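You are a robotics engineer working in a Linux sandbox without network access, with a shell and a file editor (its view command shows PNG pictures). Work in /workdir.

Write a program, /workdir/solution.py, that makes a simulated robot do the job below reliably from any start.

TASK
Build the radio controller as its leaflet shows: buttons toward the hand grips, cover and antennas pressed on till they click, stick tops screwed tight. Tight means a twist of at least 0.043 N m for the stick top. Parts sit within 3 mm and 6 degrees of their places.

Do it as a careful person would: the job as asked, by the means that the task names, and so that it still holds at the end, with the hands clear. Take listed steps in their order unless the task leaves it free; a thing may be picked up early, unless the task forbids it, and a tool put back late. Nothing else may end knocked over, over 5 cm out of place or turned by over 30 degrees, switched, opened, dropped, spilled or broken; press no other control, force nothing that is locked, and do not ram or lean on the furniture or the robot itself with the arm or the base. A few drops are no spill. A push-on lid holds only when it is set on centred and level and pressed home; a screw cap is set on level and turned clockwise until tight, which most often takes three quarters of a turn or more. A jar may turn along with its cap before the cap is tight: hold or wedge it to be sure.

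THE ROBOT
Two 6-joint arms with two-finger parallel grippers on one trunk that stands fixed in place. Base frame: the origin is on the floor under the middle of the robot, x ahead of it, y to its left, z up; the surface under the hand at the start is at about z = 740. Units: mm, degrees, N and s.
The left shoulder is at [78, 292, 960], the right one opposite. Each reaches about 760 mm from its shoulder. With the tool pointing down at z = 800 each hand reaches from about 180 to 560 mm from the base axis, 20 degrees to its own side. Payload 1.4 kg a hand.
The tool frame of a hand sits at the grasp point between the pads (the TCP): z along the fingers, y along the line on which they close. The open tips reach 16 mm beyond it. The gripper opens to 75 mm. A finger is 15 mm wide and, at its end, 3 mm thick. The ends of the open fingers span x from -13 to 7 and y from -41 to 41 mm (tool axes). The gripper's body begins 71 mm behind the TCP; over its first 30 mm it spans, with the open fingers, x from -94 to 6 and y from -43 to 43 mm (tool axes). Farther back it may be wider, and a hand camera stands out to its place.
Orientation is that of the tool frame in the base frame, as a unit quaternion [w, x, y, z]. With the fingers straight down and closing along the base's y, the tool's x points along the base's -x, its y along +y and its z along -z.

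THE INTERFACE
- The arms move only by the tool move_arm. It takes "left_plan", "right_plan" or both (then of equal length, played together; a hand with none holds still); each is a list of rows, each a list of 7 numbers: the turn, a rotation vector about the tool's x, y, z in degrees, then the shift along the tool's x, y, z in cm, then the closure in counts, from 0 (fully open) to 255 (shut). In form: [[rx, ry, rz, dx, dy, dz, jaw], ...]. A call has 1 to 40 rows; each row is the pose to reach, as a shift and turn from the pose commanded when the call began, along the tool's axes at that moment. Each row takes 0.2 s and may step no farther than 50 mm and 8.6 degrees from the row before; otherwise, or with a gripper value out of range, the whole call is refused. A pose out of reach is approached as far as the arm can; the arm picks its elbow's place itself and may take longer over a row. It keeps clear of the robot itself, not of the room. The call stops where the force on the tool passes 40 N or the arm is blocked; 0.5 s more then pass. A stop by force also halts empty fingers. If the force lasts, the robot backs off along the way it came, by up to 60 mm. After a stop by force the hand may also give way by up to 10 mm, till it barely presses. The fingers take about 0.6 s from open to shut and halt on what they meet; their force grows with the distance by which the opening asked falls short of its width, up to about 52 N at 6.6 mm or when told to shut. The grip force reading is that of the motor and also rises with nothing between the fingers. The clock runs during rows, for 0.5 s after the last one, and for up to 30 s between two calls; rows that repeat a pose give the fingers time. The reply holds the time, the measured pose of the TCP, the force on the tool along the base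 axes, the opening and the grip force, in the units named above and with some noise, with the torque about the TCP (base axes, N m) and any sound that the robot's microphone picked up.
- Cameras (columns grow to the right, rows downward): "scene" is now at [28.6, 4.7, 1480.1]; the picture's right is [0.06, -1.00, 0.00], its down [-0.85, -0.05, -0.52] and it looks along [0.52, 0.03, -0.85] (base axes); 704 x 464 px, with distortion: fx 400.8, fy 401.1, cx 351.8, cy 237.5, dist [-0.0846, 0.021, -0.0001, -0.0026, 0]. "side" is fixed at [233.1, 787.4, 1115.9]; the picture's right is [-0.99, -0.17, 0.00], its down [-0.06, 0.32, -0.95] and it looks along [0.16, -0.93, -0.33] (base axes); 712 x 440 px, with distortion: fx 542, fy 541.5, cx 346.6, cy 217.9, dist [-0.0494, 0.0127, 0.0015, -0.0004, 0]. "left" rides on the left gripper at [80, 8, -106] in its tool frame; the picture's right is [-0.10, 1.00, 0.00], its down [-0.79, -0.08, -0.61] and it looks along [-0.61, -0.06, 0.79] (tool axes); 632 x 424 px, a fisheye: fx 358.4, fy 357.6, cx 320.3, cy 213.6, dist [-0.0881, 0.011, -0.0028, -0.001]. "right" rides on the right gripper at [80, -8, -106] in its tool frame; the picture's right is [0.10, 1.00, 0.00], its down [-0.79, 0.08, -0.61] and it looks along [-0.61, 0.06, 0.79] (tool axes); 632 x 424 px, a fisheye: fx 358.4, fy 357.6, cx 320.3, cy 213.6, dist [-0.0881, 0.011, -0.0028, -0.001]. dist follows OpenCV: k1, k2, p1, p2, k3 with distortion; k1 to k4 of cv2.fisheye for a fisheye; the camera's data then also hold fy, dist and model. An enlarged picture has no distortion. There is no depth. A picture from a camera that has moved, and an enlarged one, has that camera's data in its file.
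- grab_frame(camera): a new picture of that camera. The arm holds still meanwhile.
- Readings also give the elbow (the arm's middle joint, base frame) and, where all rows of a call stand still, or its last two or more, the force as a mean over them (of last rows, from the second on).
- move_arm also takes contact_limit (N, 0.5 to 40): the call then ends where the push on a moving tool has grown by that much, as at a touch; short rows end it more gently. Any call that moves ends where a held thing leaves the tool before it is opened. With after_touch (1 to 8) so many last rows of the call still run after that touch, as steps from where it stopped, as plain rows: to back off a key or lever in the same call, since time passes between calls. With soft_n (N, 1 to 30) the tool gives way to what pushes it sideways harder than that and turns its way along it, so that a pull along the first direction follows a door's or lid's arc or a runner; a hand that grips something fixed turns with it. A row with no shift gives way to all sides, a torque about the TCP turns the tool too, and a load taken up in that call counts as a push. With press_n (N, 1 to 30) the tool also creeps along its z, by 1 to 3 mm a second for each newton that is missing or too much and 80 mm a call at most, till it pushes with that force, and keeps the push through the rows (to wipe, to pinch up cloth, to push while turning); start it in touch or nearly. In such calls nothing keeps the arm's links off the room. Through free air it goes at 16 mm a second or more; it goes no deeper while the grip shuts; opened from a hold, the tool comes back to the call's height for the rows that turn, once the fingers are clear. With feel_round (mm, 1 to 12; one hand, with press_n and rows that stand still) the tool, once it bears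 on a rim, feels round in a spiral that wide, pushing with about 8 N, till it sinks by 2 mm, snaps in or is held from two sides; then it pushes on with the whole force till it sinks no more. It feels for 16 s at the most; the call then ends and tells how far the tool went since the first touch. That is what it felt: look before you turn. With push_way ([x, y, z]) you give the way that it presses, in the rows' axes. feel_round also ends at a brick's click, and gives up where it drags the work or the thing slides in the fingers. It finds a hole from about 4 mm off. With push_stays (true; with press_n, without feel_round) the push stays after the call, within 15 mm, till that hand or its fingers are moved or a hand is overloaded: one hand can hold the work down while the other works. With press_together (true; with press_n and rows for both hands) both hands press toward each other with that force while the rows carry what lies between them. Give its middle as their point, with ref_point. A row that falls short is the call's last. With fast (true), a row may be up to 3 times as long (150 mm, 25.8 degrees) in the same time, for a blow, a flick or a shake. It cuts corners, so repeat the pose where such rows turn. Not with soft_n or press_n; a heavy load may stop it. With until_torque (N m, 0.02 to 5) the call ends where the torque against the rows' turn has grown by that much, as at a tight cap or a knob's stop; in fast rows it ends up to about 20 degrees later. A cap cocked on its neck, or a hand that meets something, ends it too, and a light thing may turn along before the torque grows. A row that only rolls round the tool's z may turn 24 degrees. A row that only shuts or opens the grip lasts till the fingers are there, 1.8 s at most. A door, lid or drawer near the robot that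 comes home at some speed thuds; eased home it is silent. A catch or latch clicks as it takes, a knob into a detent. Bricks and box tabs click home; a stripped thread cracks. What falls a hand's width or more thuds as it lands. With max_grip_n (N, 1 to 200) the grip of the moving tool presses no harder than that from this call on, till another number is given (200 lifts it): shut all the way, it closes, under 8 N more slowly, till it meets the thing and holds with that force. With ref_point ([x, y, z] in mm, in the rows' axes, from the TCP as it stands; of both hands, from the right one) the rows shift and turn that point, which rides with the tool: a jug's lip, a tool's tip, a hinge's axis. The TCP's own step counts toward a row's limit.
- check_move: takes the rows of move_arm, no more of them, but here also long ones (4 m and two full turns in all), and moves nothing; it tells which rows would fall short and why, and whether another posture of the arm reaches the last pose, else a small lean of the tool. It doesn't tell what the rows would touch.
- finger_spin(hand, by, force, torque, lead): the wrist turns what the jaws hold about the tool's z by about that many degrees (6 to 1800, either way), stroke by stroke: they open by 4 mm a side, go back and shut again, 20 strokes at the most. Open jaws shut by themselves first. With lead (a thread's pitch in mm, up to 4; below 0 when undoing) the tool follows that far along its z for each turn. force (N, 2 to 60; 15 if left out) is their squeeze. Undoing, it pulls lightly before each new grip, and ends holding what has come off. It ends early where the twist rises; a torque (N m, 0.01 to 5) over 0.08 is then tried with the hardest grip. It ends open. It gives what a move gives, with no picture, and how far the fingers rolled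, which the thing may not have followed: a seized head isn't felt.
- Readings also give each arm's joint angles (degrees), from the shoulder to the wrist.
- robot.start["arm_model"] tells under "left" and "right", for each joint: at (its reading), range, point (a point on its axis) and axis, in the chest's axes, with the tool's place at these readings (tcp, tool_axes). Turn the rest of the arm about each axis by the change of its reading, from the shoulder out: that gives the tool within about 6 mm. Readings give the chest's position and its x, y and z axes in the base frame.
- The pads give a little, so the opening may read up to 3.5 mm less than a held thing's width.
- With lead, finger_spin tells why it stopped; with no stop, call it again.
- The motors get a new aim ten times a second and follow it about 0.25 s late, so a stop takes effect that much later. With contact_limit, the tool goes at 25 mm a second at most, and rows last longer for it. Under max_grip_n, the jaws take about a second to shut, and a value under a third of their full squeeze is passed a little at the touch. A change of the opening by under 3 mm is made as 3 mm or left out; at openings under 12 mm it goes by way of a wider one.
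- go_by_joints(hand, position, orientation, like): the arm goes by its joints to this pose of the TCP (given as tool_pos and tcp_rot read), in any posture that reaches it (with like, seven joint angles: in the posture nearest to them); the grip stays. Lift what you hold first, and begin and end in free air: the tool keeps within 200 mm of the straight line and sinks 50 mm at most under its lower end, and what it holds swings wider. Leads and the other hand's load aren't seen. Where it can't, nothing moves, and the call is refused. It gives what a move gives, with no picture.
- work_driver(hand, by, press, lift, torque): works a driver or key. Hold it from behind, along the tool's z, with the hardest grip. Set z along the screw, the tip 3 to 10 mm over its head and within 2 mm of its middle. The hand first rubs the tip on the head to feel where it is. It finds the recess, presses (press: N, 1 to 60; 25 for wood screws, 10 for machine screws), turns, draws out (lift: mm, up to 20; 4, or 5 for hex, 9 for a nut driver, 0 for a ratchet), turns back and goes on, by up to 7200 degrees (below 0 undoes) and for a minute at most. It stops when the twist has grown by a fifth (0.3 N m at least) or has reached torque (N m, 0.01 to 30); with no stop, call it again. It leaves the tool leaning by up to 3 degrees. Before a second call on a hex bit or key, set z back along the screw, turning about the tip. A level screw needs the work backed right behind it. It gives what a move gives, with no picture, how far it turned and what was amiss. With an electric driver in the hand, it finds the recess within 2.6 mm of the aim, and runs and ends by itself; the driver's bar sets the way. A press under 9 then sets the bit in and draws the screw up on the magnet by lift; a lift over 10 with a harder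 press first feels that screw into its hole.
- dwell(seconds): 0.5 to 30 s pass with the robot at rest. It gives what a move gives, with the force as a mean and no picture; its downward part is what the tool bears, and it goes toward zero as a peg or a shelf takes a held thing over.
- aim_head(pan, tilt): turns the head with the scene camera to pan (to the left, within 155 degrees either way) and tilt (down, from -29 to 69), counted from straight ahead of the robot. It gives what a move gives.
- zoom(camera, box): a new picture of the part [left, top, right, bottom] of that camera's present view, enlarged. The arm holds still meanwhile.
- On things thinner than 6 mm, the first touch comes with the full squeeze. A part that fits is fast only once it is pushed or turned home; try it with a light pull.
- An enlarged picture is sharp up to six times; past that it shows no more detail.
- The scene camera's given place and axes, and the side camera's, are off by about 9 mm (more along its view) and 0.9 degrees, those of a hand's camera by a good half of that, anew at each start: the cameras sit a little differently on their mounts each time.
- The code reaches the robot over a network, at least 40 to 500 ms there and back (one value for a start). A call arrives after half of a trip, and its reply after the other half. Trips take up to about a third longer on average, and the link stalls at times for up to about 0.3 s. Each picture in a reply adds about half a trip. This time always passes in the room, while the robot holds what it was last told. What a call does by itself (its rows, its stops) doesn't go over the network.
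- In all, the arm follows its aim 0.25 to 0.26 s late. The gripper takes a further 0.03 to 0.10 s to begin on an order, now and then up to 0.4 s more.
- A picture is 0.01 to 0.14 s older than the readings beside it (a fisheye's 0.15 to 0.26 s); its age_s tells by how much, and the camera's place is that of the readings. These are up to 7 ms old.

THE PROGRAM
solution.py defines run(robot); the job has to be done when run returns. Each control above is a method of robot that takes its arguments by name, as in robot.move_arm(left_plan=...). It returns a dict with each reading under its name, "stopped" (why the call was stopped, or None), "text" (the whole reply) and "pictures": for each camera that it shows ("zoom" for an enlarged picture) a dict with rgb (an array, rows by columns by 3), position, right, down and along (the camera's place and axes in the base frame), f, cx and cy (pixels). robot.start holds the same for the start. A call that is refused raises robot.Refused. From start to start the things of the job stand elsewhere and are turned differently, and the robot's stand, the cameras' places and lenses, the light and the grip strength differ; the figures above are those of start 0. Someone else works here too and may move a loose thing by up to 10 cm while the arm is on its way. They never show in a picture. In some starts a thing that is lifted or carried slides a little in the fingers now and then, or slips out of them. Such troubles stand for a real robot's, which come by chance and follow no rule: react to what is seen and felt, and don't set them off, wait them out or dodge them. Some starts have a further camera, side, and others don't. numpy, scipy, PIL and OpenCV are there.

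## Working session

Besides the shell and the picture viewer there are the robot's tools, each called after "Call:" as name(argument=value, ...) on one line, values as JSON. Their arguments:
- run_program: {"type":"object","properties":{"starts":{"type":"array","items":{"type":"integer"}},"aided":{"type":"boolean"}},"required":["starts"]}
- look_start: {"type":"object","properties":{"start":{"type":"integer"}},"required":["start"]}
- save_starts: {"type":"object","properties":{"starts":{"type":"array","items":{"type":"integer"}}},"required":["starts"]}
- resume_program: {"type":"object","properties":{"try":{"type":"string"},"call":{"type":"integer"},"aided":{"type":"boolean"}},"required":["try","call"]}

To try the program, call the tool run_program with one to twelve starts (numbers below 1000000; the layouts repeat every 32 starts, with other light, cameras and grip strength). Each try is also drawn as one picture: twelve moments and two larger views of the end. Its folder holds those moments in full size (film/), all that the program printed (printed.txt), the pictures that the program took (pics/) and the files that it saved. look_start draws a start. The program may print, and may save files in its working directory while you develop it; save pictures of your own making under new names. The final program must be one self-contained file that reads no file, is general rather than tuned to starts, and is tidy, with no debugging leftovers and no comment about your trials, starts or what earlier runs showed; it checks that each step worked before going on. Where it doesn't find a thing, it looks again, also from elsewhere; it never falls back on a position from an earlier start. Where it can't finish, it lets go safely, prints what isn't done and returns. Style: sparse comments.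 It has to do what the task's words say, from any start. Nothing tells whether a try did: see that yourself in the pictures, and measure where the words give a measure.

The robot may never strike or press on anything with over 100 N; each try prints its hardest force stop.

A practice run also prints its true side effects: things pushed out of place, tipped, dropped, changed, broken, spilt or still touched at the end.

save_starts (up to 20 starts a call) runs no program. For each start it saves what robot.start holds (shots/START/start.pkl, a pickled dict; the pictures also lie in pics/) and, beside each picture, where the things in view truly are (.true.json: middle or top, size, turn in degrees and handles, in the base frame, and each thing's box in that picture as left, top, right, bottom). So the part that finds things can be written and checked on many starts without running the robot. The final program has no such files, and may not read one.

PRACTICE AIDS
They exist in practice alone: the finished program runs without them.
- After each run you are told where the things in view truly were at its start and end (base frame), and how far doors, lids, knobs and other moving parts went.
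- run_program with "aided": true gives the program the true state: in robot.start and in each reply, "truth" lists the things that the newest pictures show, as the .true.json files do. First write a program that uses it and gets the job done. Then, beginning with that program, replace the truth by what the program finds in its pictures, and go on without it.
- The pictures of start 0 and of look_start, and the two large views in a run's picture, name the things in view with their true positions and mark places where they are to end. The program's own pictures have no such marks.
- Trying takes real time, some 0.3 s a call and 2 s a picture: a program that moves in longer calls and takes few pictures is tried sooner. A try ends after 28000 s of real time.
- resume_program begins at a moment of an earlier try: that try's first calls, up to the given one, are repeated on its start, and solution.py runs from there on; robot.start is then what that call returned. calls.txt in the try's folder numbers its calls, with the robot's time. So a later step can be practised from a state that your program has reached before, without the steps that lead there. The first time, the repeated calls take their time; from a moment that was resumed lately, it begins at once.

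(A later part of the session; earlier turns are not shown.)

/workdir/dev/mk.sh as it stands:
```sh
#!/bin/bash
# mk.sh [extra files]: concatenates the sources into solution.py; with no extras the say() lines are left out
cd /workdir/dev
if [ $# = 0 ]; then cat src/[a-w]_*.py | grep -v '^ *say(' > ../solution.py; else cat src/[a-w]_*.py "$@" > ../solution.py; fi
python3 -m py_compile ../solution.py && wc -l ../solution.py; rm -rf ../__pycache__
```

```bash
cd /workdir/dev; cat src/h_space.py
```

```text
# -------------------------------------------------------------- free space

# Points of the gripper, each with the distance that the controller keeps between it and the robot's base plate.
GUARD = np.array([(x, y, z, 36) for x in (-89, -42, 5) for y in (-62, -31, 0, 31, 62) for z in (-69, -55)]
                 + [(-6, s * (36 - z / 4.6), z, 48) for s in (-1, 1) for z in (13, -9, -31, -53)] + [(90, 0, -120, 54)])
# Ways to bend a path, in degrees round the arm's base and in mm away from it.
DETOURS = ((0, 0), (0, -70), (0, 60), (12, -30), (-12, -30), (0, -150))
# How far the hand may go beyond the mat's edge, behind which there may be a wall.
HEM = 11.0


def other(hand):
    return HANDS[hand == 'left']


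def lookout(hand, inward, radius, tilt=0, z=1000):
    azimuth = inward if hand == 'right' else -inward
    return tool_down(np.r_[(BASE[hand] + radius * turn((0, 0, azimuth))[:, 0])[:2], z], azimuth, tilt)


def lookout_over(hand, point):
    way = (point - BASE[hand])[:2]
    return lookout(hand, bearing(way) * (1 if hand == 'right' else -1), np.clip(norm(way) - 80, 260, 450), 0, 900)


def berth(world, hand):
    """Where an idle hand waits: as far to its own side as is known to be free."""
    space, skin = Space(world, hand), gripper_skin(hand, 45)
    poses = [lookout(hand, inward, 220, 0, 970) for inward in range(-15, 31, 5)]
    return next((T for T in poses if space.wall_room(space.swept(T, skin)) > 12), poses[-1])


class Space:
    """What one hand has to keep clear of, with the other hand where it is or at the pose `idle`."""

    def __init__(self, world, hand, without=(), idle=None):
        self.hand, self.arm, self.inland = hand, world.arms[hand], world.inland
        self.things = [(t.shape, t.pose(), 0 if t.built or t is world.shell else 2.5) for t in world.things
                       if t.placed and t not in without and not isinstance(t.parent, Arm)]
        self.rods = np.array([(*apply(T, (0, 0, z)), 5 + 2 * margin) for shape, T, margin in self.things
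                              for z in np.arange(shape.size[2] - 4, 30, -8)]).reshape(-1, 4)
        links = chain(other(hand), solve_arm(other(hand), world.arms[other(hand)].pose() if idle is None else idle)[0])
        self.tall = [(world.leaflet.shape, world.leaflet.pose(), 14 + 3 * world.bumps)] * world.leaflet.placed
        known = [world.mat, world.open_air] + [b[:2] + circle(150, 50, 0, 12) for b in BASE.values()]
        known += [t.pose()[:2, 3] + circle(22, n=12) for t in world.things + [world.leaflet]
                  if t.placed and not isinstance(t.parent, Arm)]
        self.tall += [(gripper_shape(75, 18), links[-1], 30), (LINKS[2], links[2], 25), (LINKS[3], links[3], 30)]
        self.walls = ConvexHull(np.vstack(known)).equations + [0, 0, 6 * world.bumps]

    def swept(self, T, skin):
        """Points of the hand and the wrist for a tool pose."""
        return np.vstack([apply(T, skin), apply(chain(self.hand, solve_arm(self.hand, T)[0])[3], WRIST_SKIN)])

    def wall_room(self, pts):
        return -(pts[:, :2] @ self.walls[:, :2].T + self.walls[:, 2]).max()

    def rod_room(self, T, gap):
        """The hand's distance from thin upright things, which could slip between the points of its skin."""
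        return (gripper_shape(round(gap), 0).distance(apply(inv(T), self.rods[:, :3])) - self.rods[:, 3]).min(initial=60)

    def room(self, pts, bodies, hem=0.0):
        least = min(2 * (pts[:, 2].min() - TABLE), self.wall_room(pts) + hem, 30)
        for shape, T, margin in bodies:
            near = pts[norm(pts[:, :2] - apply(T, shape.middle)[:2]) < shape.radius + margin + max(least, 0)]
            if len(near):
                least = min(least, shape.distance(apply(inv(T), near)).min() - margin)
        return least

    def passes_over(self, pts, height):
        pts = pts[pts[:, 2] < TABLE + 110 + height] - height * UP
        return not len(pts) or pts[:, 2].min() > TABLE and all(
            shape.box_distance(apply(inv(T), pts)).min() > 8 for shape, T, _ in self.things)

    def strain(self, T):
        """0 for a pose in easy reach, up to about 1 at the arm's limits, infinite beyond."""
        a, spare = self.arm.joints_for(T)
        slack, room = min((a - JOINT_LOW).min(), (JOINT_HIGH - a).min()), 30
        if spare < Arm.SPARE or slack < 0:
            return np.inf
        if T[0, 3] < 345:
            pts = apply(chain(self.hand, a)[-1], GUARD[:, :3])
            plate = np.hypot(np.maximum(pts[:, 0] - 130, 0), np.maximum(np.abs(pts[:, 2] - 826) - 24, 0))
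            room = min((plate - GUARD[:, 3]).min(), norm((pts[-1] - BASE[self.hand])[:2]) - 86)
        return np.inf if room < 2 else ramp(spare, 30, 3) ** 2 + ramp(slack, 8, 0) ** 2 + ramp(room, 12, 2) ** 2

    def eased(self, T):
        """The pose itself, or a near one that is within reach and clear of the base plate."""
        T = self.arm.within_reach(T)
        a = self.arm.joints_for(T)[0]
        way = -turn((0, 0, a[0]))[:, 0] if a[3] > JOINT_HIGH[3] else np.array([1, 0, 0])
        shifts = (0, 2, 4, 7, 11, 16, 24, 34) if T[0, 3] < 300 or a[3] > JOINT_HIGH[3] else ()
        return next((P for shift in shifts if self.strain(P := frame(shift * way) @ T) < np.inf), T)

    def polar(self, T):
        a, wrist = solve_arm(self.hand, T)[0], apply(T, -WRIST_TO_TCP) - BASE[self.hand]
        return np.array([a[0], norm(wrist[:2]), T[2, 3], a[1:4].sum(), a[4], a[5]])

    def from_polar(self, u):
        """The pose for such values or a slightly lower one, if the arm can take it."""
        R = turn((0, 0, u[0])) @ turn((0, u[3], 0)) @ turn((u[4], 0, 0)) @ turn((0, 0, u[5])) @ FLIP
        x, y, _ = BASE[self.hand] + u[1] * turn((0, 0, u[0]))[:, 0] + R @ WRIST_TO_TCP
        return next((T for drop in (0, 10, 20) if self.strain(T := self.eased(frame((x, y, u[2] - drop), R))) < np.inf), None)

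    def curve(self, first, last, detour, height):
        """Closely spaced polar values along a bent path at a height."""
        angles = np.linspace(0, np.pi, 40)
        us = first + np.outer((1 - np.cos(angles)) / 2, last - first) + np.outer(np.sin(angles), (*detour, 0, 0, 0, 0))
        us[:, 2] = np.maximum(us[:, 2], height)
        marks = np.r_[0, np.cumsum(np.abs(np.diff(us, axis=0) / (1.8, 16, 40, 5, 5, 7)).max(1) + 1e-6)]
        return np.transpose([np.interp(np.linspace(0, marks[-1], 3 + int(marks[-1])), marks, values) for values in us.T])

    def climbs(self, low, high, skin):
        """Whether the way between a pose and one that may not be right above it is as free as the lower one."""
        rooms = [self.room(self.swept(blend(low, high, s), skin), self.things) for s in np.linspace(0, 0.8, 5)]
        return min(rooms) > min(rooms[0], 5) - 2.5

    def route(self, goal, skin, gap, laden):
        """Tool poses that lead up, across and down to the goal, as low as is safe and with a load over the mat."""
        ends = self.arm.pose(), goal
        (first, last), rooms = map(self.polar, ends), [self.room(self.swept(T, skin), self.tall) for T in ends]
        brink = min(-5, *(self.wall_room(self.swept(T, skin)) - 1 for T in ends))
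        inland = min(70, *(self.inland(T[:2, 3]) - 8 for T in ends)) if laden else -np.inf
        rules = dict.fromkeys([(16, 1, 4, inland), (9, 8, 0, inland), (9, 8, 0, -np.inf)] * int(rooms[1] > -HEM - 2))
        for (lift, give, gain, inland), height in grid(rules, np.arange(min(first[2], last[2]), 1090, 15)):
            for detour in DETOURS:
                us, path = self.curve(first, last, detour, height), []
                for k, u in enumerate(us):
                    if (T := self.from_polar(u)) is None or laden and self.inland(T[:2, 3]) < inland:
                        break
                    pts, need = self.swept(T, skin), min(rooms[0] + gain * k, rooms[1] + gain * (len(us) - 1 - k), 3) - give
                    if self.room(pts, self.tall) < need or self.wall_room(pts) < brink \
                            or not self.passes_over(pts, lift) or self.rod_room(raised(T, -lift), gap) < 0:
                        break
                    path.append(T)
                if len(path) == len(us) and self.climbs(ends[0], path[0], skin) and self.climbs(goal, path[-1], skin):
                    return path + [goal]
                if not 0 < len(path) < len(us) - 1:
                    break
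        return None
```

```bash
cd /workdir/dev; ./mk.sh; cat src/a_head.py; cat src/f_world.py
```

```text
2264 ../solution.py
import collections
import contextlib
import copy
import functools
import itertools

import cv2
import numpy as np
from scipy.linalg import block_diag
from scipy.spatial import ConvexHull
from scipy.spatial.transform import Rotation

HANDS = ('left', 'right')
TABLE = 740.0
UP = np.array([0.0, 0.0, 1.0])


# ---------------------------------------------------------------- geometry

def turn(vec):
    return cv2.Rodrigues(np.radians(np.asarray(vec, float)))[0]


def turn_of(R):
    return Rotation.from_matrix(R[:3, :3]).as_rotvec(degrees=True)


def frame(p=(0, 0, 0), R=None):
    T = np.eye(4)
    T[:3, 3] = p
    if R is not None:
        T[:3, :3] = R
    return T


def flat(x, y, yaw=0.0, z=TABLE):
    return frame((x, y, z), turn((0, 0, yaw)))


def inv(T):
    return frame(-T[:3, :3].T @ T[:3, 3], T[:3, :3].T)


def apply(T, pts):
    return np.asarray(pts, float) @ T[:3, :3].T + T[:3, 3]


def raised(T, dz):
    return frame((0, 0, dz)) @ T


def yaw_of(T):
    return np.degrees(np.arctan2(T[1, 0] - T[0, 1], T[0, 0] + T[1, 1]))


def bearing(v):
    return np.degrees(np.arctan2(v[1], v[0]))


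def lean_of(T):
    return np.degrees(np.arccos(np.clip(T[2, 2], -1, 1)))


def norm(v):
    return np.linalg.norm(v, axis=-1)


def unit(v):
    return v / np.maximum(norm(v), 1e-9)[..., None]


def gap_between(A, B):
    return norm(A[:3, 3] - B[:3, 3]), norm(turn_of(inv(A) @ B))


def blend(A, B, s):
    return frame(A[:3, 3] + s * (B[:3, 3] - A[:3, 3]), A[:3, :3] @ turn(s * turn_of(inv(A) @ B)))


def ramp(x, zero, one):
    return np.clip((x - zero) / (one - zero), 0, 1)


def nudge(T, d):
    """T shifted by d[:3] mm and turned by d[3:] degrees in its own axes."""
    return T @ frame(d[:3], turn(d[3:]))


def offset(A, B):
    D = inv(A) @ B
    return np.r_[D[:3, 3], turn_of(D)]


def carry(T):
    """Matrix that restates a small nudge of a frame as the nudge of a frame T that rides on it."""
    Rt, (x, y, z) = T[:3, :3].T, T[:3, 3]
    M = np.zeros((6, 6))
    M[:3, :3] = M[3:, 3:] = Rt
    M[:3, 3:] = np.radians(Rt @ [[0, z, -y], [-z, 0, x], [y, -x, 0]])
    return M


def tool_down(p, heading, tilt=0.0):
    """Tool pose whose camera looks toward `heading`, with the fingers leaning that way by `tilt`."""
    return frame(p, turn((0, 0, heading)) @ turn((0, 180 - tilt, 0)))


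# -------------------------------------------------------------- kinematics

BASE = {'left': np.array([60.0, 300.0, 960.0]), 'right': np.array([60.0, -300.0, 960.0])}
WRIST_TO_TCP = np.array([44.0, 0.0, 166.3])
FLIP = np.diag([-1.0, 1.0, -1.0])
UPPER, FORE, FORE_BEND, WRIST = 264.0, np.hypot(245, 60), np.degrees(np.arctan2(60, 245)), 74.0
JOINT_AXES = (2, 1, 1, 1, 0, 2)
JOINT_LOW = np.array([-148.0, -88, -76, -178, -88, -118])
JOINT_HIGH = np.array([148.0, 118, 85, -2, 88, 118])


def joints_from_reading(hand, q):
    s = -1 if hand == 'left' else 1
    return np.array([s * q[0], q[1], q[3] - 90, q[4] - 90, -s * (q[5] - 90), -s * q[6]])


def chain(hand, a):
    """Frames of the six joints and of the tool."""
    steps = ((BASE[hand], (0, 0, a[0])), ((20, 0, 0), (0, a[1], 0)), ((0, 0, UPPER), (0, a[2], 0)),
             ((245, 0, 60), (0, a[3], 0)), ((0, 0, -WRIST), (a[4], 0, 0)), ((0, 0, 0), (0, 0, a[5])))
    T, out = np.eye(4), []
    for p, r in steps:
        T = T @ frame(p, turn(r))
        out.append(T)
    return out + [T @ frame(FLIP @ WRIST_TO_TCP, FLIP)]


def solve_arm(hand, T):
    """Joint angles for a tool pose, and how much reach is to spare in mm."""
    w = T[:3, 3] - T[:3, :3] @ WRIST_TO_TCP - BASE[hand]
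    a0 = bearing(w)
    M = turn((0, 0, -a0)) @ T[:3, :3] @ FLIP
    pitch = np.arctan2(M[0, 2], M[2, 2])
    r, z = np.hypot(w[0], w[1]) - 20 + WRIST * np.sin(pitch), w[2] + WRIST * np.cos(pitch)
    span = np.hypot(r, z)
    d = np.clip(span, 20, UPPER + FORE - 1e-6)
    a1 = np.degrees(np.arctan2(r, z) - np.arccos((UPPER ** 2 + d * d - FORE ** 2) / (2 * UPPER * d)))
    a2 = 90 + FORE_BEND - np.degrees(np.arccos((UPPER ** 2 + FORE ** 2 - d * d) / (2 * UPPER * FORE)))
    a = [a0, a1, a2, np.degrees(pitch) - a1 - a2, -np.degrees(np.arcsin(np.clip(M[1, 2], -1, 1))),
         np.degrees(np.arctan2(M[1, 0], M[1, 1]))]
    return np.array(a), UPPER + FORE - span


# ------------------------------------------------------------------- world

SHAPES = {'shell': shell_shape(), 'cover': cover_shape(), 'red': gimbal_shape('red'), 'blue': gimbal_shape('blue'),
          'battery': battery_shape(), 'module': module_shape(), 'strip': strip_shape(), 'antenna': antenna_shape(),
          'top': top_shape(), 'leaflet': leaflet_shape()}
STRIP_TOP = 8.0
TABLE_SPOTS = np.dstack(np.meshgrid(np.arange(100, 1000, 3.5), np.arange(-700, 700, 3.5), TABLE))
# How far a thing's height and lean may be off, in mm and degrees.
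STANDING, LYING, PERCHED = (0.1, 0.05), (0.7, 1.5), (10, 15)


class Thing(Node):
    """`placed`: an obstacle. `found`: its pose is known. `astray`: it may have fallen. `built`: in its seat.
    `fast`: clicked or tight. `fixed`: seen to be home, so that it moves only with the shell."""

    def __init__(self, kind, room):
        super().__init__(room)
        self.kind, self.shape = kind, SHAPES[kind]
        self.placed = self.found = self.astray = self.built = self.fast = self.fixed = False
        self.mishaps, self.vain_looks = [], 0

    def middle(self):
        return apply(self.pose(), self.shape.middle)

    def heights(self):
        return self.shape.heights(self.pose())

    def hides(self, eye, point):
        back = inv(self.pose())
        return self.shape.hides(apply(back, eye), apply(back, [point]))[0]

    def lies(self):
        return lean_of(self.pose()) > 48


class World(Belief):
    def __init__(self, start):
        super().__init__()
        self.room, self.arms, self.cameras = Node(), {hand: Arm(hand) for hand in HANDS}, {}
        for arm in self.arms.values():
            self.add(arm, arm.prior()).read(start)
        for name, pic in start['pictures'].items():
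            mount = self.arms.get(name, self.room)
            spread = spread_of(4.5, 0.45) if name in HANDS else spread_of(7, 0.6)
            self.cameras[name] = self.add(Node(mount, inv(mount.pose()) @ pose_of_picture(pic)), spread)
        *self.things, self.leaflet = [self.add(Thing(kind, self.room), np.eye(6))
                                      for kind in SHAPES for _ in range(2 if kind in ('antenna', 'top') else 1)]
        self.shell, self.cover, self.strip = (self.all(kind)[0] for kind in ('shell', 'cover', 'strip'))
        self.mat, self.bumps = np.zeros((0, 2)), 0
        self.open_air = np.vstack([oblong(920, 520, 60)] + [a.pose()[:2, 3] + circle(118) for a in self.arms.values()])

    def all(self, kind):
        return [t for t in self.things if t.kind == kind]

    def held(self, hand):
        return next((t for t in self.things if t.parent is self.arms.get(hand)), None)

    def stand(self, thing, T, shift, yaw, play=STANDING):
        self.put(thing, self.room, T, spread_in(T, (shift, shift, play[0]), (play[1], play[1], yaw)))
        thing.placed = thing.found = True

    def jostle(self, thing, shift, yaw):
        self.loosen(thing, spread_in(thing.pose(), (shift, shift, 0), (0, 0, yaw)))

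    def lose(self, thing):
        """The thing has to be sought again. Until then the place where it last stood stays an obstacle."""
        thing.astray |= thing.parent is not self.room
        thing.placed = not isinstance(thing.parent, Arm)
        thing.found = thing.built = thing.fixed = False
        self.attach(thing, self.room)

    def with_parts(self, thing):
        return [thing] + [t for t in self.things if t.parent is thing]

    def nearest(self, pts):
        return min((t.shape.distance(apply(inv(t.pose()), pts)).min() for t in self.things if t.found), default=np.inf)

    def lay_mat(self, seen, pale):
        """Outline the mat from the table spots where it shows. Its true edges are those with the pale table beside them."""
        brush = np.ones((7, 7), np.uint8)
        seen = cv2.morphologyEx(seen.astype(np.uint8), cv2.MORPH_OPEN, brush)
        rim, most = seen > cv2.erode(seen, None), 0
        pts, weight = TABLE_SPOTS[rim][:, :2], cv2.dilate(pale, brush)[rim]
        for yaw in np.arange(0, 90, 0.25) if rim.any() else ():
            R = turn((0, 0, yaw))[:2, :2]
            reach = pts @ np.c_[R, -R]
            x1, y1, x0, y0 = sides = reach.max(0)
            support = weight @ ramp((sides - reach).min(1), 12, 0)
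            if support > most:
                most, self.mat = support, span(-x0, x1, -y0, y1) @ R.T

    def inland(self, pts):
        """How far points lie within the part of the table that is known."""
        rim = ConvexHull(np.vstack([self.mat] + [t.pose()[:2, 3] + circle(20, n=8) for t in self.things
                                                 if t.placed and t.parent is self.room])).equations
        return -(pts @ rim[:, :2].T + rim[:, 2]).max(-1)

    def pinch(self, part, arm, grasp):
        """The closed fingers centre a part and turn its sides toward their pads."""
        self.attach(part, arm)
        point, skew, M = grasp.point, abs(grasp.skew) / 2, carry(frame(-grasp.point))
        turns = abs(grasp.roll) * (np.abs(np.cross(UP, grasp.across)) + 0.12) + skew * UP
        spread = spread_in(part.T, (0.6 + skew / 5, 4, 0.5), (3, 1, 4)) + spread_of(0, turns)
        self.loosen(part, M @ spread @ M.T)
        across = grasp.across if part.shape.period else unit(part.T[1, :3] * [1, 1, 0])
        T = frame(R=turn(np.degrees(np.cross(part.T[:3, :3] @ across, (0, 1, 0)))) @ part.T[:3, :3])
        T[:3, 3] = apply(part.T, point) * [1, 0, 1] - apply(T, point)
        rows = [np.r_[across, np.radians(np.cross(point, across))] / (0.3 + skew / 10),
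                np.r_[0, 0, 0, np.cross(UP, across)] / 0.5, np.r_[0, 0, 0, UP] / (0.5 + skew)]
        self.observe(arm, part, Fit(T, np.array(rows)))
```

```bash
cd /workdir/dev; cat src/j_plan.py
```

```text
# ---------------------------------------------------------------- planning

# Sides to pinch as (heading, width), heights for the fingers' lowest point, and how high the pinched wall is.
HOLDS = {'red': ([(0, 40)], (12.5,), 22), 'blue': ([(0, 40)], (12.5,), 22),
         'battery': ([(0, 30), (90, 46)], (12.3,), 20.6), 'module': ([(0, 14), (90, 44)], (13.5, 17), 25.7),
         'cover': ([(0, 58), (180, 58)], (4.5,), 14.2), 'top': ([(0, 15)], (4,), 16.6),
         'antenna': ([(0, 13.5)], (24, 36, 48), 84)}
# How far from its foot a part is pinched when it lies on its side.
WAISTS = {'red': (13,), 'blue': (13,), 'battery': (13,), 'module': (16,), 'top': (10,), 'antenna': (36, 52), 'cover': ()}
TILTS = (-35, -30, -24, -12, 0, 8, 16, 23, 30, 36, 41, 45, 48, 51, 54, 56, 58, 60)
# How far the hand may lean sideways to fetch a part that it can't get otherwise.
ROLLS = collections.defaultdict(lambda: (0, 7, 14), cover=(0,), antenna=(0,), top=(0, 14, 25, 33))
Way = collections.namedtuple('Way', 'cost take leave final', defaults=(np.inf, None, None, False))
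PAD = np.array([(x, 0, z) for z in np.arange(-12, TIP + 0.1) for x in np.arange(FINGER_EDGE, -30, -1)
                if x > np.interp(-z, -FINGER[:, 0], FINGER[:, 1])])


class Grasp:
    """A tool pose in a part's frame. One with `slack` is askew or off centre, and only fit to fetch the part."""

    def __init__(self, heading, width, low, wall, tilt, spot=(0, 0), skew=0, slack=0, rest=np.eye(4), roll=0):
        T = flat(0, 0, heading + skew, 0) @ frame(R=turn((roll, 0, 0))) @ tool_down((0, 0, 0), 0, tilt)
        pad = apply(T, PAD)
        lift = low - pad[:, 2].min()
        touch = pad[pad[:, 2] + lift < min(wall, low + 13)].mean(0)
        self.T = inv(rest) @ frame((*(spot - touch[:2]), lift)) @ T
        self.point = apply(inv(rest), (*spot, touch[2] + lift))
        self.across = (inv(rest) @ flat(0, 0, heading))[:3, 1]
        self.width, self.tilt, self.skew, self.roll, self.slack = width, tilt, skew, roll, slack


def usable(kind, grasps):
    return [g for g in grasps if SHAPES[kind].distance(apply(g.T, BODY_SKIN)).min() > 5]


@functools.cache
def square_grasps(kind):
    sides, lows, wall = HOLDS[kind]
    return usable(kind, [Grasp(*side, low, wall, tilt) for side in sides for low in lows for tilt in TILTS])


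@functools.cache
def lying_grasps(kind):
    shape, width = SHAPES[kind], HOLDS[kind][0][-1][1]
    low = max(shape.size[1] / 2 - 6, 2.5)
    grasps = [Grasp(heading, width, low, shape.size[1], tilt, (0, shape.size[2] / 2 - waist), rest=shape.lying)
              for heading in (-90, 90) for waist in WAISTS[kind] for tilt in TILTS]
    return [g for g in usable(kind, grasps) if apply(shape.lying @ g.T, gripper_skin('left', width))[:, 2].min() > 2]


@functools.cache
def rough_grasps(kind, roll):
    (sides, lows, wall), shape, out = HOLDS[kind], SHAPES[kind], []
    if kind == 'cover':
        return [Grasp(heading, 14, 7, wall, tilt, (x, 0), slack=2)
                for heading, x, tilt in grid((-90, 90), (-66.5, 66.5), (-20, -10, 0, 10, 20))]
    for (heading, width), tilt in grid(sides, TILTS):
        low = wall - 7 if tilt > 50 and kind != 'antenna' else lows[-1]
        low = wall / 2 if roll and shape.period else low
        length, ahead = shape.size[:2].sum() - width, turn((0, 0, heading))[:2, 0]
        skews = [s for s in range(-42, 43, 14) if np.tan(np.radians(abs(s))) <= length / width * bool(shape.period)]
        for skew, shift in grid(skews, {0, 7 - length / 2, length / 2 - 7} if shape.period else (-1.5,)):
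            slack = width * np.cos(np.radians(skew)) + min(length, 34) * np.sin(np.radians(abs(skew))) - width + 1
            out += [Grasp(heading, width, low, wall, tilt, shift * ahead, skew, slack + roll / 7, roll=r) for r in {-roll, roll}]
    return usable(kind, out)


class Hold:
    """A grasp by one hand of a part at `pose`, whose frame is turned by `twist`, with `spare` mm to open the fingers."""

    def __init__(self, cost, hand, grasp, pose=None, twist=None, spare=0):
        self.cost, self.hand, self.grasp, self.pose, self.twist, self.spare = cost, hand, grasp, pose, twist, spare

    def tool(self):
        return self.pose @ self.twist @ self.grasp.T

    def opening(self):
        return self.grasp.width + self.grasp.slack + self.spare


def cheapest(holds, count):
    """For each hand the cheapest holds that can be had."""
    holds = sorted((h for h in holds if h.cost < np.inf), key=lambda h: h.cost)
    kept = {h for hand in HANDS for h in [k for k in holds if k.hand == hand][:count]}
    return [h for h in holds if h in kept]


def easiest(ways):
    return min([Way(), *ways], key=lambda way: way.cost)


class Planner:
    def __init__(self, world, part, without=()):
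        self.world, self.part, self.shape = world, part, part.shape
        self.spaces = {hand: Space(world, hand, (part, *without), berth(world, other(hand))) for hand in HANDS}
        self.twists = [flat(0, 0, yaw, 0) for yaw in range(0, 360, self.shape.period or 15)]
        self.toll = 2.0 if part.kind == 'antenna' else 1.5

    def bad_luck(self, hand, T):
        return sum(np.exp(-norm(np.divide(gap_between(T, tool), (30, 20))) ** 2)
                   for unlucky, tool in self.part.mishaps if unlucky == hand)

    def crowding(self, hand, T, gap):
        space = self.spaces[hand]
        pts = space.swept(T, gripper_skin(hand, gap))
        room = space.room(np.vstack([pts, pts[::2] + 45 * UP]), space.things + space.tall, HEM)
        room = min(room, space.rod_room(T, gap) / 2)
        return np.inf if room < -0.3 else 1.5 * ramp(room, 8, 0) ** 3 + 3 * ramp(space.wall_room(pts), 14, -HEM) ** 2

    def blindness(self, hand, T, pose):
        """The share of the part that tall things hide from the hand's camera."""
        eye = apply(T, self.world.cameras[hand].T[:3, 3])
        pts = apply(pose, self.shape.middle) + np.outer(np.linspace(-0.5, 0.5, 5) * self.shape.size[1], T[:3, 1])
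        screens = [BASE_PLATE] + [(shape, P) for shape, P, _ in self.spaces[hand].things if shape.size[2] > 50]
        return np.mean(sum(shape.hides(apply(inv(P), eye), apply(inv(P), pts)) for shape, P in screens) > 0)

    def hold(self, hand, grasp, pose, twists=None):
        """The easiest way for a hand to have that grasp at that pose."""
        space, best = self.spaces[hand], Hold(np.inf, hand, grasp)
        for twist in twists or self.twists:
            T = pose @ twist @ grasp.T
            if T[2, 2] > -0.4 or abs(T[2, 1]) > 0.6:
                continue
            cost = space.strain(T) + ((180 - lean_of(T)) / 45) ** 2 + (4 * T[2, 1]) ** 2 + lean_of(twist) / 15 \
                + grasp.point[2] / 150 + (1.5 + (grasp.skew / 35) ** 2) * bool(grasp.slack)
            if cost < best.cost:
                cost += 0.3 * space.strain(space.eased(raised(T, 20))) + 0.7 * self.bad_luck(hand, T)
            for spare, toll in ((10, 0), (3.5, 1)):
                if cost + toll < best.cost:
                    total = cost + toll + self.crowding(hand, T, grasp.width + grasp.slack + spare)
                    if total < best.cost and (total := total + 4 * self.blindness(hand, T, pose)) < best.cost:
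                        best = Hold(total, hand, grasp, pose, twist, spare)
        return best

    def holds(self, grasps, pose):
        return [self.hold(hand, grasp, pose) for hand, grasp in grid(HANDS, grasps)]

    def free_spots(self, rest, yaws, count=16):
        """Poses on the mat with room to set the part down."""
        space = self.spaces['left']
        things, radius = space.things + space.tall[:-3], norm(apply(rest, self.shape.skin())[:, :2]).max()
        spots = TABLE_SPOTS[::3, ::3].reshape(-1, 3)
        spots = spots[self.world.inland(spots[:, :2]) > 30 + radius / 2]

        def room(pts):
            return np.min([shape.distance(apply(inv(T), at_height(pts[:, :2], TABLE + 3))) for shape, T, _ in things], 0)
        far = np.array([norm(spots[:, :2] - b[:2]) for b in BASE.values()])
        plenty = 130 if self.part.kind == 'antenna' else 50
        worth = np.minimum(room(spots) - radius, plenty) - 0.4 * (far.max(0) - 470).clip(0) - (far.min(0) - 480).clip(0)
        worth -= (290 - spots[:, 0]).clip(0) + 0.4 * (80 - self.world.inland(spots[:, :2])).clip(0)
        chosen = []
        for spot in spots[np.argsort(-worth)]:
            if len(chosen) < count and all(norm(spot - near) > 35 for near in chosen):
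                chosen.append(spot)
        places = [flat(*spot[:2], yaw) @ rest for spot, yaw in grid(chosen, yaws)]
        return [T for T in places if room(apply(T, self.shape.edges[::3, :3])).min() > 10]

    def upright_spots(self, count=16):
        return self.free_spots(np.eye(4), range(0, self.shape.period or 1, 30), count)

    def stood_up(self, hold, place):
        """The hold with which a part is left standing at a place, if need be tipped on an edge so that it falls upright."""
        if self.part.kind == 'antenna' or hold.grasp.T[2, 2] < -0.9:
            return self.hold(hold.hand, hold.grasp, place)
        axis = hold.grasp.across
        edge = np.cross(axis, UP) * self.shape.size / 2
        tips = [frame(s * edge, turn(s * angle * axis)) @ frame(-s * edge)
                for s, angle in grid((-1, 1), (8, 15) if self.part.lies() else (4,) * (hold.grasp.tilt > 50))]
        return self.hold(hold.hand, hold.grasp, place, [twist @ tip for tip, twist in grid([np.eye(4)] + tips, self.twists)])

    def stopover(self, takes, places, onward):
        """The best way to put the part at one of the places, so that one of the holds `onward` can be had there."""
        ways = []
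        for place in places if takes and onward else []:
            rest = min(h.cost + self.hold(h.hand, h.grasp, place).cost for h in onward)
            for take in takes if rest < np.inf else []:
                stop = self.stood_up(take, place) if lean_of(place) < 1 else self.hold(take.hand, take.grasp, place)
                ways.append(Way(take.cost + stop.cost + rest + self.toll, take, stop))
        return easiest(ways)

    def takes(self):
        kind, pose = self.part.kind, self.part.pose()
        if self.part.lies():
            return self.holds(lying_grasps(kind), pose)
        takes = self.holds(square_grasps(kind), pose)
        for roll in ROLLS[kind]:
            if min(h.cost for h in takes) > 4 + roll / 10:
                takes += self.holds(rough_grasps(kind, roll), pose)
        return takes

    def plan(self, goal, held=None, due=True):
        """The holds at which to take the part and to leave it, at the goal or at a stop on the way."""
        @functools.cache
        def seat(hand, grasp):
            hold = Hold(np.inf, hand, grasp) if grasp.slack else self.hold(hand, grasp, goal)
            if hold.cost < np.inf:
                spare = self.world.arms[hand].joints_for(hold.tool())[1]
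                hold.cost += ((180 - lean_of(grasp.T)) / 34) ** 4 + 2 * ramp(spare, 20, 5)
            return hold
        kind, lies = self.part.kind, self.part.lies()
        takes = [held] if held else cheapest(self.takes(), 200)
        direct = easiest(Way(t.cost + seat(t.hand, t.grasp).cost, t, seat(t.hand, t.grasp), True) for t in takes if due)
        seats = cheapest([seat(*way) for way in grid(HANDS, square_grasps(kind))], 2)
        if not takes or not seats or direct.cost <= takes[0].cost + seats[0].cost + self.toll:
            return direct
        steep = [t for t in takes if t.grasp.T[2, 2] < -0.4]
        way = easiest([direct, self.stopover(cheapest(steep, 6 if lies else 3), self.upright_spots(8 if lies else 16), seats)])
        if lies and not way.take:
            grasps = [g for g in lying_grasps(kind) if g.T[2, 2] < -0.4]
            onward = cheapest([self.stood_up(Hold(0, hand, grasp), place)
                               for hand, grasp, place in grid(HANDS, grasps, self.upright_spots(2))], 8)
            way = self.stopover(cheapest(takes, 2), self.free_spots(self.shape.lying, range(0, 360, 45), 5), onward)
        return way

    def strokes(self):
        """The hold from which a stick top is best turned, and how far it turns clockwise from there."""
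        pose, best = flat(*self.part.pose()[:2, 3], 0, self.part.pose()[2, 3]), (np.inf, None, 0)
        for hand, grasp in grid(HANDS, square_grasps('top')):
            costs = []
            for twist in self.twists:
                T = raised(pose, -THREAD) @ twist @ grasp.T
                cost = self.spaces[hand].strain(T) + (grasp.tilt / 60) ** 2
                costs.append(cost if cost == np.inf else cost + 0.5 * (self.crowding(hand, T, 23) + self.bad_luck(hand, T)))
            for k, n in grid(range(len(costs)), range(2, 15)):
                cost = 14 / n + 0.6 * max(costs[k - i] for i in range(n + 1))
                if cost < best[0]:
                    best = cost, Hold(cost, hand, grasp, pose, self.twists[k], 9), 15 * n
        if best[1] is None:
            raise Trouble('no way to turn the stick top')
        return best[1:]
```

```bash
cd /workdir/dev; sed -n 1,260p src/k_job.py
```

```text
# --------------------------------------------------------------------- job

LOOKOUTS = ((30, 260), (25, 380, 20), (55, 330), (0, 260), (0, 380, 20), (45, 420, 20), (-25, 300))
# Pushes in N, tried one after another.
REST, SLIDE, CLICK = (4,), (4, 8, 14), (8, 16, 22, 28, 33)
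# Grip in N on a stick top, and the twist in N m that it must show, with a margin for the joints' friction.
SCREW_GRIP, TIGHT = 25, 0.075
# The cost of a way above which it is worth setting other parts aside.
AWKWARD = 9
SEATED = spread_of((0.25, 0.25, 0.15), (0.15, 0.15, 0.5))


class Step:
    """A part goes to a seat on a base, which it first touches `entry` mm above the seat."""

    def __init__(self, title, kind, base, seat, entry, pushes):
        self.title, self.kind, self.base, self.seat, self.entry, self.pushes = title, kind, base, flat(*seat), entry, pushes
        self.part, self.tries = None, 0

    def goal(self, part):
        """The seat's pose, turned as near to the part as fits."""
        T, period = self.base.pose() @ self.seat, part.shape.period or 1e-6
        return T @ flat(0, 0, period * round(yaw_of(inv(T) @ part.pose()) / period), 0)

    def error(self, part):
        return offset(self.goal(part), part.pose())

    def within(self, height, lean):
        error, aside = self.error(self.part), 2.2 if self.part.shape.period and not self.part.fast else 5
        return norm(error[:2]) < aside and -THREAD - 2 < error[2] < height and norm(error[3:]) < lean

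    def held(self):
        return self.part is not None and isinstance(self.part.parent, Arm)

    def entered(self):
        return self.within(self.entry - 2.3, 9)

    def seated(self):
        return self.within(1.8, 4)

    def done(self):
        return self.part is not None and self.part.built and (self.part.fast or self.pushes is SLIDE)


def steps_of_leaflet(world):
    shell, sides, depth = world.shell, ('red', 'blue'), DECK - FLOOR
    steps = [Step(f'{side} gimbal', side, shell, (*POCKETS[side], 0, FLOOR), depth, SLIDE) for side in sides]
    steps += [Step('battery', 'battery', shell, (*POCKETS['battery'], 90, FLOOR), depth, SLIDE),
              Step('radio module', 'module', shell, (*POCKETS['module'], 0, FLOOR), depth, SLIDE),
              Step('cover', 'cover', shell, (0, 0, 0, DECK), 11, CLICK)]
    steps += [Step(f'top of the {side} stick', 'top', world.all(side)[0], (0, 0, 0, SHOULDER + THREAD),
                   STEM_TIP - SHOULDER - THREAD, REST) for side in sides]
    return steps + [Step(f'antenna by the {side} stick', 'antenna', shell, (*peg, 0, DECK), 8.8, CLICK)
                    for side, peg in zip(sides, PEGS)]


class Job:
    def __init__(self, robot):
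        self.world = World(robot.start)
        self.eyes, self.motion = Eyes(robot, self.world), Motion(robot, self.world)
        self.steps = steps_of_leaflet(self.world)
        self.step = self.hold = self.origin = None

    def todo(self):
        return [step for step in self.steps if not step.done()]

    def park(self, hand):
        goal = berth(self.world, hand)
        if gap_between(self.world.arms[hand].pose(), goal)[0] > 25:
            self.motion.travel(hand, goal)

    def viewpoints(self, thing):
        """Cameras to look with: as they stand, then from near the thing's last place, then from all round."""
        yield from self.world.cameras
        places = [(hand, lookout(hand, *place)) for place, hand in grid(LOOKOUTS, HANDS)]
        if thing.placed:
            hands = sorted(HANDS, key=lambda hand: norm(thing.middle() - BASE[hand]))
            places[:0] = [(hand, lookout_over(hand, thing.middle())) for hand in hands]
        for hand, pose in places:
            try:
                self.park(other(hand))
                self.motion.travel(hand, pose)
            except Trouble:
                continue
            yield from (hand, 'scene')

    def survey(self):
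        world, landmarks = self.world, (self.world.shell, self.world.cover)
        for hand in HANDS:
            self.eyes.calibrate(hand)
        for camera in ('scene', *HANDS):
            self.eyes.scan(camera, landmarks)
        for hand in HANDS:
            with contextlib.suppress(Trouble):
                self.motion.travel(hand, lookout(hand, *LOOKOUTS[0]), 45)
            self.eyes.calibrate(hand)
        for camera in ('scene', *HANDS):
            self.eyes.scan(camera, landmarks)
        with contextlib.suppress(Stuck):
            self.seek(world.things)

    def seek(self, needed):
        """Look from one place after another till the needed things are found."""
        things = self.world.things
        for n, camera in enumerate(self.viewpoints(min(needed, key=lambda t: t.found))):
            self.eyes.scan(camera)
            if all(t.found for t in (things if n < 2 else needed)):
                return
            for thing in needed:
                thing.astray |= n > 2 and thing.placed and not thing.found and thing.kind in HOLDS
        raise Stuck(f'the {min(needed, key=lambda t: t.found).kind} is not to be seen')

    def watch(self, camera, point, radius):
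        """Track the shell and the parts in and over it. Each gets 1 if it fits, or else minus the share that should show."""
        world, view, signs = self.world, self.eyes.zoom(camera, point, radius), collections.defaultdict(int)
        things = filter(None, world.with_parts(world.shell) + [world.held(camera)]) if view else ()
        shares, anchored = {thing: self.eyes.shows(view, thing) for thing in things}, False
        for thing in sorted(shares, key=lambda t: -shares[t] * t.shape.size[0]):
            rigid = thing.fixed or thing is world.shell
            fits = shares[thing] > 0.1 and bool(self.eyes.track(view, thing, not (rigid and anchored)))
            signs[thing], anchored = 1 if fits else -min(shares[thing], 1), anchored or fits and rigid
        return signs

    def sees(self, hand, part):
        if part.parent is self.world.shell:
            return self.watch(hand, part.middle(), part.shape.radius + 40)[part] > 0
        return bool(self.eyes.track(self.eyes.zoom(hand, part.middle(), part.shape.radius + 14), part))

    def confirm(self, part):
        doubt = 0
        for camera in self.viewpoints(part):
            sign = self.watch(camera, part.middle(), part.shape.radius + 50)[part]
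            doubt -= sign
            if sign > 0 or doubt > 2.5:
                return sign > 0
        return False

    def inspect(self, part):
        """Look at a part that lies loose on the shell till it is known how it lies."""
        for camera in itertools.islice(self.viewpoints(part), 8):
            self.watch(camera, part.middle(), part.shape.radius + 50)
            if np.trace(self.world.expect(self.world.shell, part)[1][:3, :3]) < 2:
                return

    def audit(self, camera, newest):
        """Check that the newest part, and those that could have come loose, sit in their seats."""
        world = self.world
        if not world.shell.found:
            self.seek([world.shell])
        signs, covered = self.watch(camera, newest.middle(), 85), world.cover.built
        for step in self.steps:
            part = step.part
            if part and part.built and (part is newest or not covered or part.kind == 'module'):
                if signs[part] < (1 if part is newest else -0.6) and not self.confirm(part):
                    world.lose(part)
                part.built = part.found and step.seated()
                part.fixed = step.done()
                say('RESULT' if part is newest or not part.built else 'ok', part.kind, step.error(part), part.found, part.built, part.fast)
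                if part.fixed:
                    home = raised(step.goal(part), -THREAD * (part.kind == 'top'))
                    world.put(part, world.shell, inv(world.shell.pose()) @ home, SEATED)

    def headroom(self, part, tool):
        """How far the tool has to rise for the fingers to be clear of the part."""
        return max(part.heights().max() - apply(tool, PAD)[:, 2].min(), 0) + 8

    def reach_for(self, part, hold):
        """Bring the open fingers round a part."""
        world, motion, hand, arm = self.world, self.motion, hold.hand, self.world.arms[hold.hand]

        def tool(height):
            across = part.pose()[:3, :3] @ hold.grasp.across
            return frame(height * (UP - across[2] * across)) @ part.pose() @ hold.grasp.T

        def look():
            if not self.sees(hand, part):
                if not part.built:
                    world.lose(part)
                raise Trouble(f'the {part.kind} is not seen where it was')
        world.relabel(part, flat(0, 0, yaw_of(inv(part.pose()) @ hold.pose @ hold.twist), 0))
        self.park(other(hand))
        self.hold, clear = hold, self.headroom(part, tool(0))
        motion.travel(hand, tool(clear + 15), hold.opening())
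        before = [t.middle() for t in world.things]
        self.eyes.scan(hand)
        if not part.found or max(norm(t.middle() - p) for t, p in zip(world.things, before)) > 12:
            raise Trouble('things have been moved')
        for height in (clear, 0):
            world.jostle(world.shell if part.parent is world.shell else part, 1.5, 1.5)
            look()
            motion.follow(hand, [Space(world, hand).eased(tool(height))])
        look()
        for near in (2, 2, 2.5, 3.5, 5):
            say('before grip', offset(tool(0), arm.pose()))
            if gap_between(arm.pose(), tool(0))[0] < near:
                return
            motion.follow(hand, [tool(0)])
        raise Trouble(f'the fingers do not get round the {part.kind}')

    def take(self, step, hold):
        part, grasp, arm = step.part, hold.grasp, self.world.arms[hold.hand]
        say('PLAN take', part.kind, hold.hand, grasp.tilt, grasp.width, grasp.slack, grasp.skew, grasp.roll, round(hold.cost, 1), part.lies())
        self.reach_for(part, hold)
        self.motion.grip(hold.hand, 0)
        if not -5 < arm.gap - grasp.width < 2 + grasp.slack:
            raise Trouble(f'the fingers missed the {part.kind}')
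        self.hold = self.origin = Hold(0, hold.hand, grasp, part.pose(), np.eye(4), hold.spare)
        entered = step.entered()
        self.world.pinch(part, arm, grasp)
        if entered:
            return self.push_home(step)
        part.fast = False
        self.motion.rise(hold.hand, 22)

    def in_hand(self, part):
        """The hold on a part as it now sits in the fingers. One that can't be made out is only fit to set it down."""
        hand, grasp, gap = self.hold.hand, copy.copy(self.hold.grasp), part.parent.gap
        if not self.sees(hand, part) or abs(gap + 1 - grasp.width) > 3:
            grasp.width, grasp.slack = gap + 1, 1
        say('held', offset(grasp.T, inv(part.T)), gap, grasp.slack)
        if max(np.divide(gap_between(grasp.T, inv(part.T)), (4, 6))) > 1:
            grasp.T, grasp.slack = inv(part.T), min(grasp.slack, 1)
        return Hold(0, hand, grasp)

    def let_go(self, part):
        hand, arm = self.hold.hand, self.world.arms[self.hold.hand]
        self.motion.relax(hand)
        self.motion.grip(hand, self.hold.grasp.width + self.hold.spare)
        self.motion.rise(hand, self.headroom(part, arm.pose()) + 8)

    def set_down(self, part):
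        world, motion, hold, hand = self.world, self.motion, self.hold, self.hold.hand

        def tool(height):
            return raised(hold.pose @ hold.twist, height) @ inv(part.T)
        motion.travel(hand, tool(20))
        self.sees(hand, part)
        motion.follow(hand, [tool(-1)], 6, free=False)
        motion.press(hand, part.middle(), 2, 2)
        world.stand(part, hold.pose, 3, 3, LYING if lean_of(hold.pose) > 3 else STANDING)
        self.let_go(part)
        if not self.sees(hand, part):
            part.astray = True
            world.lose(part)

    def look_at_seat(self, step, radius=60):
        part, shell = step.part, self.world.shell
        point = (part.pose()[:3, 3] + apply(step.goal(part), (0, 0, step.entry + 10))) / 2
        signs = self.watch(self.hold.hand, point, max(radius, part.shape.radius + 15))
        if all(signs[thing] < 1 for thing in self.world.with_parts(shell)):
            self.world.lose(shell)
            raise Trouble('the shell is not seen where it was')

    def steer(self, step, height, pace, aside=(0, 0)):
        tool = step.goal(step.part) @ frame((*aside, height)) @ inv(step.part.T)
        self.motion.follow(self.hold.hand, [tool], pace, free=height > step.entry)

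    def enter(self, step):
```

```bash
cd /workdir/dev; sed -n 260,500p src/k_job.py
```

```text
    def enter(self, step):
        """Guide a held part by sight into the mouth of its seat."""
        world, hold, part, entry = self.world, self.hold, step.part, step.entry
        height = STEM_TIP if part is world.cover else entry + 22
        self.motion.travel(hold.hand, raised(hold.pose @ hold.twist, height) @ inv(part.T))
        world.jostle(world.shell, 1.5, 1)
        self.look_at_seat(step, 100)
        aside = np.zeros(2)
        for _ in range(5):
            for height in (10, 4):
                self.steer(step, entry + height, 8, aside)
                self.look_at_seat(step)
                say('hover', height, step.error(part))
            self.steer(step, entry - 4, 3, aside)
            for _ in range(2):
                say('in', step.error(part), part.parent.force)
                if not step.entered():
                    self.steer(step, entry - 5, 1.5, aside - 1.2 * unit(step.error(part)[:2]))
            world.jostle(world.shell, 0.5, 0.3)
            self.look_at_seat(step)
            say('seen', step.error(part))
            if step.entered():
                return
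            aside = 0.6 * aside - 0.8 * unit(step.error(part)[:2])
        raise Trouble(f'the {step.title} does not find its seat')

    def push(self, step):
        """Press harder and harder till the part clicks or is seen to be all the way down. Returns whether it is."""
        motion, part, hand, clicks = self.motion, step.part, self.hold.hand, self.motion.clicks
        self.steer(step, min(step.error(part)[2], 0) - 1.5, 3)
        for force in step.pushes:
            with contextlib.suppress(Trouble):
                motion.press(hand, part.middle(), force)
            say('press', force, part.parent.force, step.error(part))
            if motion.clicks > clicks or abs(part.parent.gap + 1 - self.hold.grasp.width) > 3:
                return motion.clicks > clicks
            if step.pushes is not CLICK or force == CLICK[-1]:
                motion.relax(hand)
                self.look_at_seat(step)
                say('depth', step.error(part))
                if step.error(part)[2] < 0.8:
                    return True
        return False

    def presume_seated(self, step):
        shell = self.world.shell
        self.world.put(step.part, shell, inv(shell.pose()) @ step.goal(step.part), spread_of(1.5, 2))
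        step.part.built = True

    def push_home(self, step):
        world, part, hand = self.world, step.part, self.hold.hand
        with contextlib.suppress(Trouble):
            part.fast |= self.push(step) and step.pushes is CLICK
            self.motion.relax(hand)
        dragged = min(norm(step.error(part)[:2]), 10)
        self.presume_seated(step)
        world.jostle(world.shell, 1 + dragged, 0.6 + dragged / 2)
        self.let_go(part)
        self.audit(hand, part)
        if not part.built or step.pushes is CLICK and not part.fast:
            raise Trouble(f'the {step.title} is not home yet')

    def screw(self, step):
        """Turn a stick top clockwise, at last in short strokes, till it is down and keeps taking the twist."""
        world, motion, top = self.world, self.motion, step.part
        hold, sweep = Planner(world, top).strokes()
        say('STROKES', hold.hand, hold.grasp.tilt, sweep, hold.cost)
        self.reach_for(top, hold)
        hand, end = hold.hand, yaw_of(top.pose()) - sweep

        def stroke(first, last):
            x, y, z = top.pose()[:3, 3]
            return [flat(x, y, end + angle, z - 1) @ hold.grasp.T for angle in np.linspace(first, last, 30)[1:]]

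        def thread_left():
            return step.error(top)[2] + THREAD
        firm, turned, looked, loose = 0, 0, 0, [0]
        while turned < 360 * (THREAD / PITCH + 3):
            motion.grip(hand, 0, SCREW_GRIP)
            if not -4 < world.arms[hand].gap - hold.grasp.width < 2:
                raise Trouble('the fingers missed the stick top')
            motion.follow(hand, stroke(sweep, 0), free=False)
            twist, turned = motion.twist(hand, top.middle()), turned + sweep
            top.T = raised(top.T, -np.clip(thread_left() - 0.3, 0, PITCH * sweep / 360))
            say('stroke', turned, round(twist, 3), round(thread_left(), 2), world.arms[hand].force, world.arms[hand].gap)
            motion.grip(hand, hold.opening())
            if twist > TIGHT or turned - looked > 400:
                looked = turned
                world.jostle(world.shell, 1, 1)
                world.loosen(top, spread_of((0.1, 0.1, 0.5), 0.1))
                self.sees(hand, top)
            if thread_left() > 0.9:
                loose.append(twist)
            else:
                proof = int(twist / max(TIGHT, np.median(loose) + 0.05))
                firm, sweep = firm + min(proof, 2) if proof > 0 else max(firm - 1, 0), min(sweep, 75)
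            if firm >= 3:
                top.fast = True
                self.let_go(top)
                return self.audit(hand, top)
            motion.follow(hand, stroke(0, sweep))
        raise Trouble('the stick top does not get tight')

    def deliver(self, step):
        """Bring a held part to its seat, or to a place from where it can be brought there, or else back."""
        part = step.part
        if not self.world.shell.found:
            self.seek([self.world.shell])
        if not step.entered():
            way = Planner(self.world, part).plan(step.goal(part), self.in_hand(part), step is self.todo()[0])
            self.hold = way.leave or self.origin
            say('PLAN leave', part.kind, way.final, way.cost, self.hold.cost, self.hold.pose[:3, 3])
            if not way.final:
                return self.set_down(part)
            self.enter(step)
        self.push_home(step)

    def clearing(self, step, budget):
        """A later step and a way to set its part aside, such that this step then costs less than the budget."""
        world, part, goal = self.world, step.part, step.goal(step.part)

        def distance(thing):
            return min(norm((thing.pose() - T)[:2, 3]) for T in (part.pose(), goal)) - thing.shape.size[2]
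        near = sorted((t for t in world.things if t.kind in HOLDS.keys() - {step.kind} and t.found
                       and t.parent is world.room and distance(t) < 140), key=distance)
        if not near or Planner(world, part, near).plan(goal).cost + 4 >= budget:
            return None
        for group in [[t] for t in near] + [near]:
            rest = budget - 2 - Planner(world, part, group).plan(goal).cost
            for thing in group if rest > 2 else ():
                later = next(s for s in self.todo() if s.kind == thing.kind)
                way = Planner(world, thing).plan(later.goal(thing), due=False)
                if way.take and way.take.cost + way.leave.cost < rest:
                    later.part = thing
                    return later, way

    def advance(self, step):
        """Do the next thing that a step needs."""
        world, ways = self.world, {}
        if step.held():
            return self.deliver(step)
        self.hold = None
        parts = [step.part] if step.part and step.part.built else [t for t in world.all(step.kind) if not t.built]
        self.seek([world.shell] + parts)
        for part in sorted(parts, key=lambda t: norm(step.error(t)[:3]) * (0.2 if t is step.part else 1)):
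            if part.parent is world.shell and not part.built:
                self.inspect(part)
            step.part = part
            part.built = step.seated() and (part.fast or step.pushes is not CLICK)
            if part.built:
                world.attach(part, world.shell)
                return self.audit('scene', part) if step.done() else self.screw(step)
            ways[part] = Planner(world, part).plan(step.goal(part))
            if ways[part].cost < AWKWARD:
                return self.take(step, ways[part].take)
        step.part, way = min(ways.items(), key=lambda pair: pair[1].cost)
        self.step, way = self.clearing(step, min(way.cost, 99)) or (step, way)
        if way.take:
            return self.take(self.step, way.take)
        step.tries += 6
        if step.part.astray:
            world.lose(step.part)
        with contextlib.suppress(Stuck):
            self.seek(world.things)
        raise Trouble(f'there is no way to get hold of the {step.title}')

    def recover(self, step):
        """After trouble, see what has become of the part, and draw the hand back."""
        world, motion, part, hand = self.world, self.motion, step.part, self.hold.hand
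        arm = world.arms[hand]
        part.mishaps.append((hand, self.hold.tool()))
        motion.relax(hand)
        if part.parent is arm and arm.gap < 3:
            if part.shape.period or norm(step.error(part)[:2]) > 8:
                world.lose(part)
            else:
                # A round part that fell right over its stem or peg has likely landed on it.
                self.presume_seated(step)
        elif part.parent is arm:
            if abs(arm.gap + 1 - self.hold.grasp.width) > 3:
                world.loosen(part, spread_in(part.T, (8, 1, 12), (3, 10, 5)))
                self.sees(hand, part)
            if step.entered():
                return
        elif motion.jaw[hand] == 255 and arm.gap > 3:
            motion.grip(hand, arm.gap + 8)
        motion.rise(hand, np.clip(TABLE + 80 - arm.pose()[2, 3], 12, 60))
        if part.built:
            self.audit(hand, part)

    def assemble(self):
        while todo := self.todo():
            self.step = max(todo, key=Step.held)
            self.step.tries += 1
            if self.step.tries > 30:
                raise Stuck(f'too many tries at the {self.step.title}')
            try:
                self.advance(self.step)
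            except Trouble as trouble:
                print(f'{self.step.title}: {trouble}')
                say('TROUBLE', trouble)
                with contextlib.suppress(Trouble):
                    if self.hold:
                        self.recover(self.step)

    def retire(self):
        """Put down what is still held, and take the hands away."""
        for step in self.steps:
            with contextlib.suppress(Trouble):
                if step.held():
                    if step.entered():
                        self.world.attach(step.part, self.world.shell)
                        self.let_go(step.part)
                    else:
                        self.hold = self.origin
                        self.set_down(step.part)
        for hand in HANDS * 2:
            with contextlib.suppress(Trouble):
                self.park(hand)


def run(robot):
    job = Job(robot)
    try:
        job.survey()
        job.assemble()
    except (Stuck, robot.Refused) as reason:
        print(f'Stopped: {reason}.')
    finally:
        job.retire()
        todo = ', '.join(step.title for step in job.todo())
        print(f'Not done: {todo}.' if todo else 'The controller is built.')
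```

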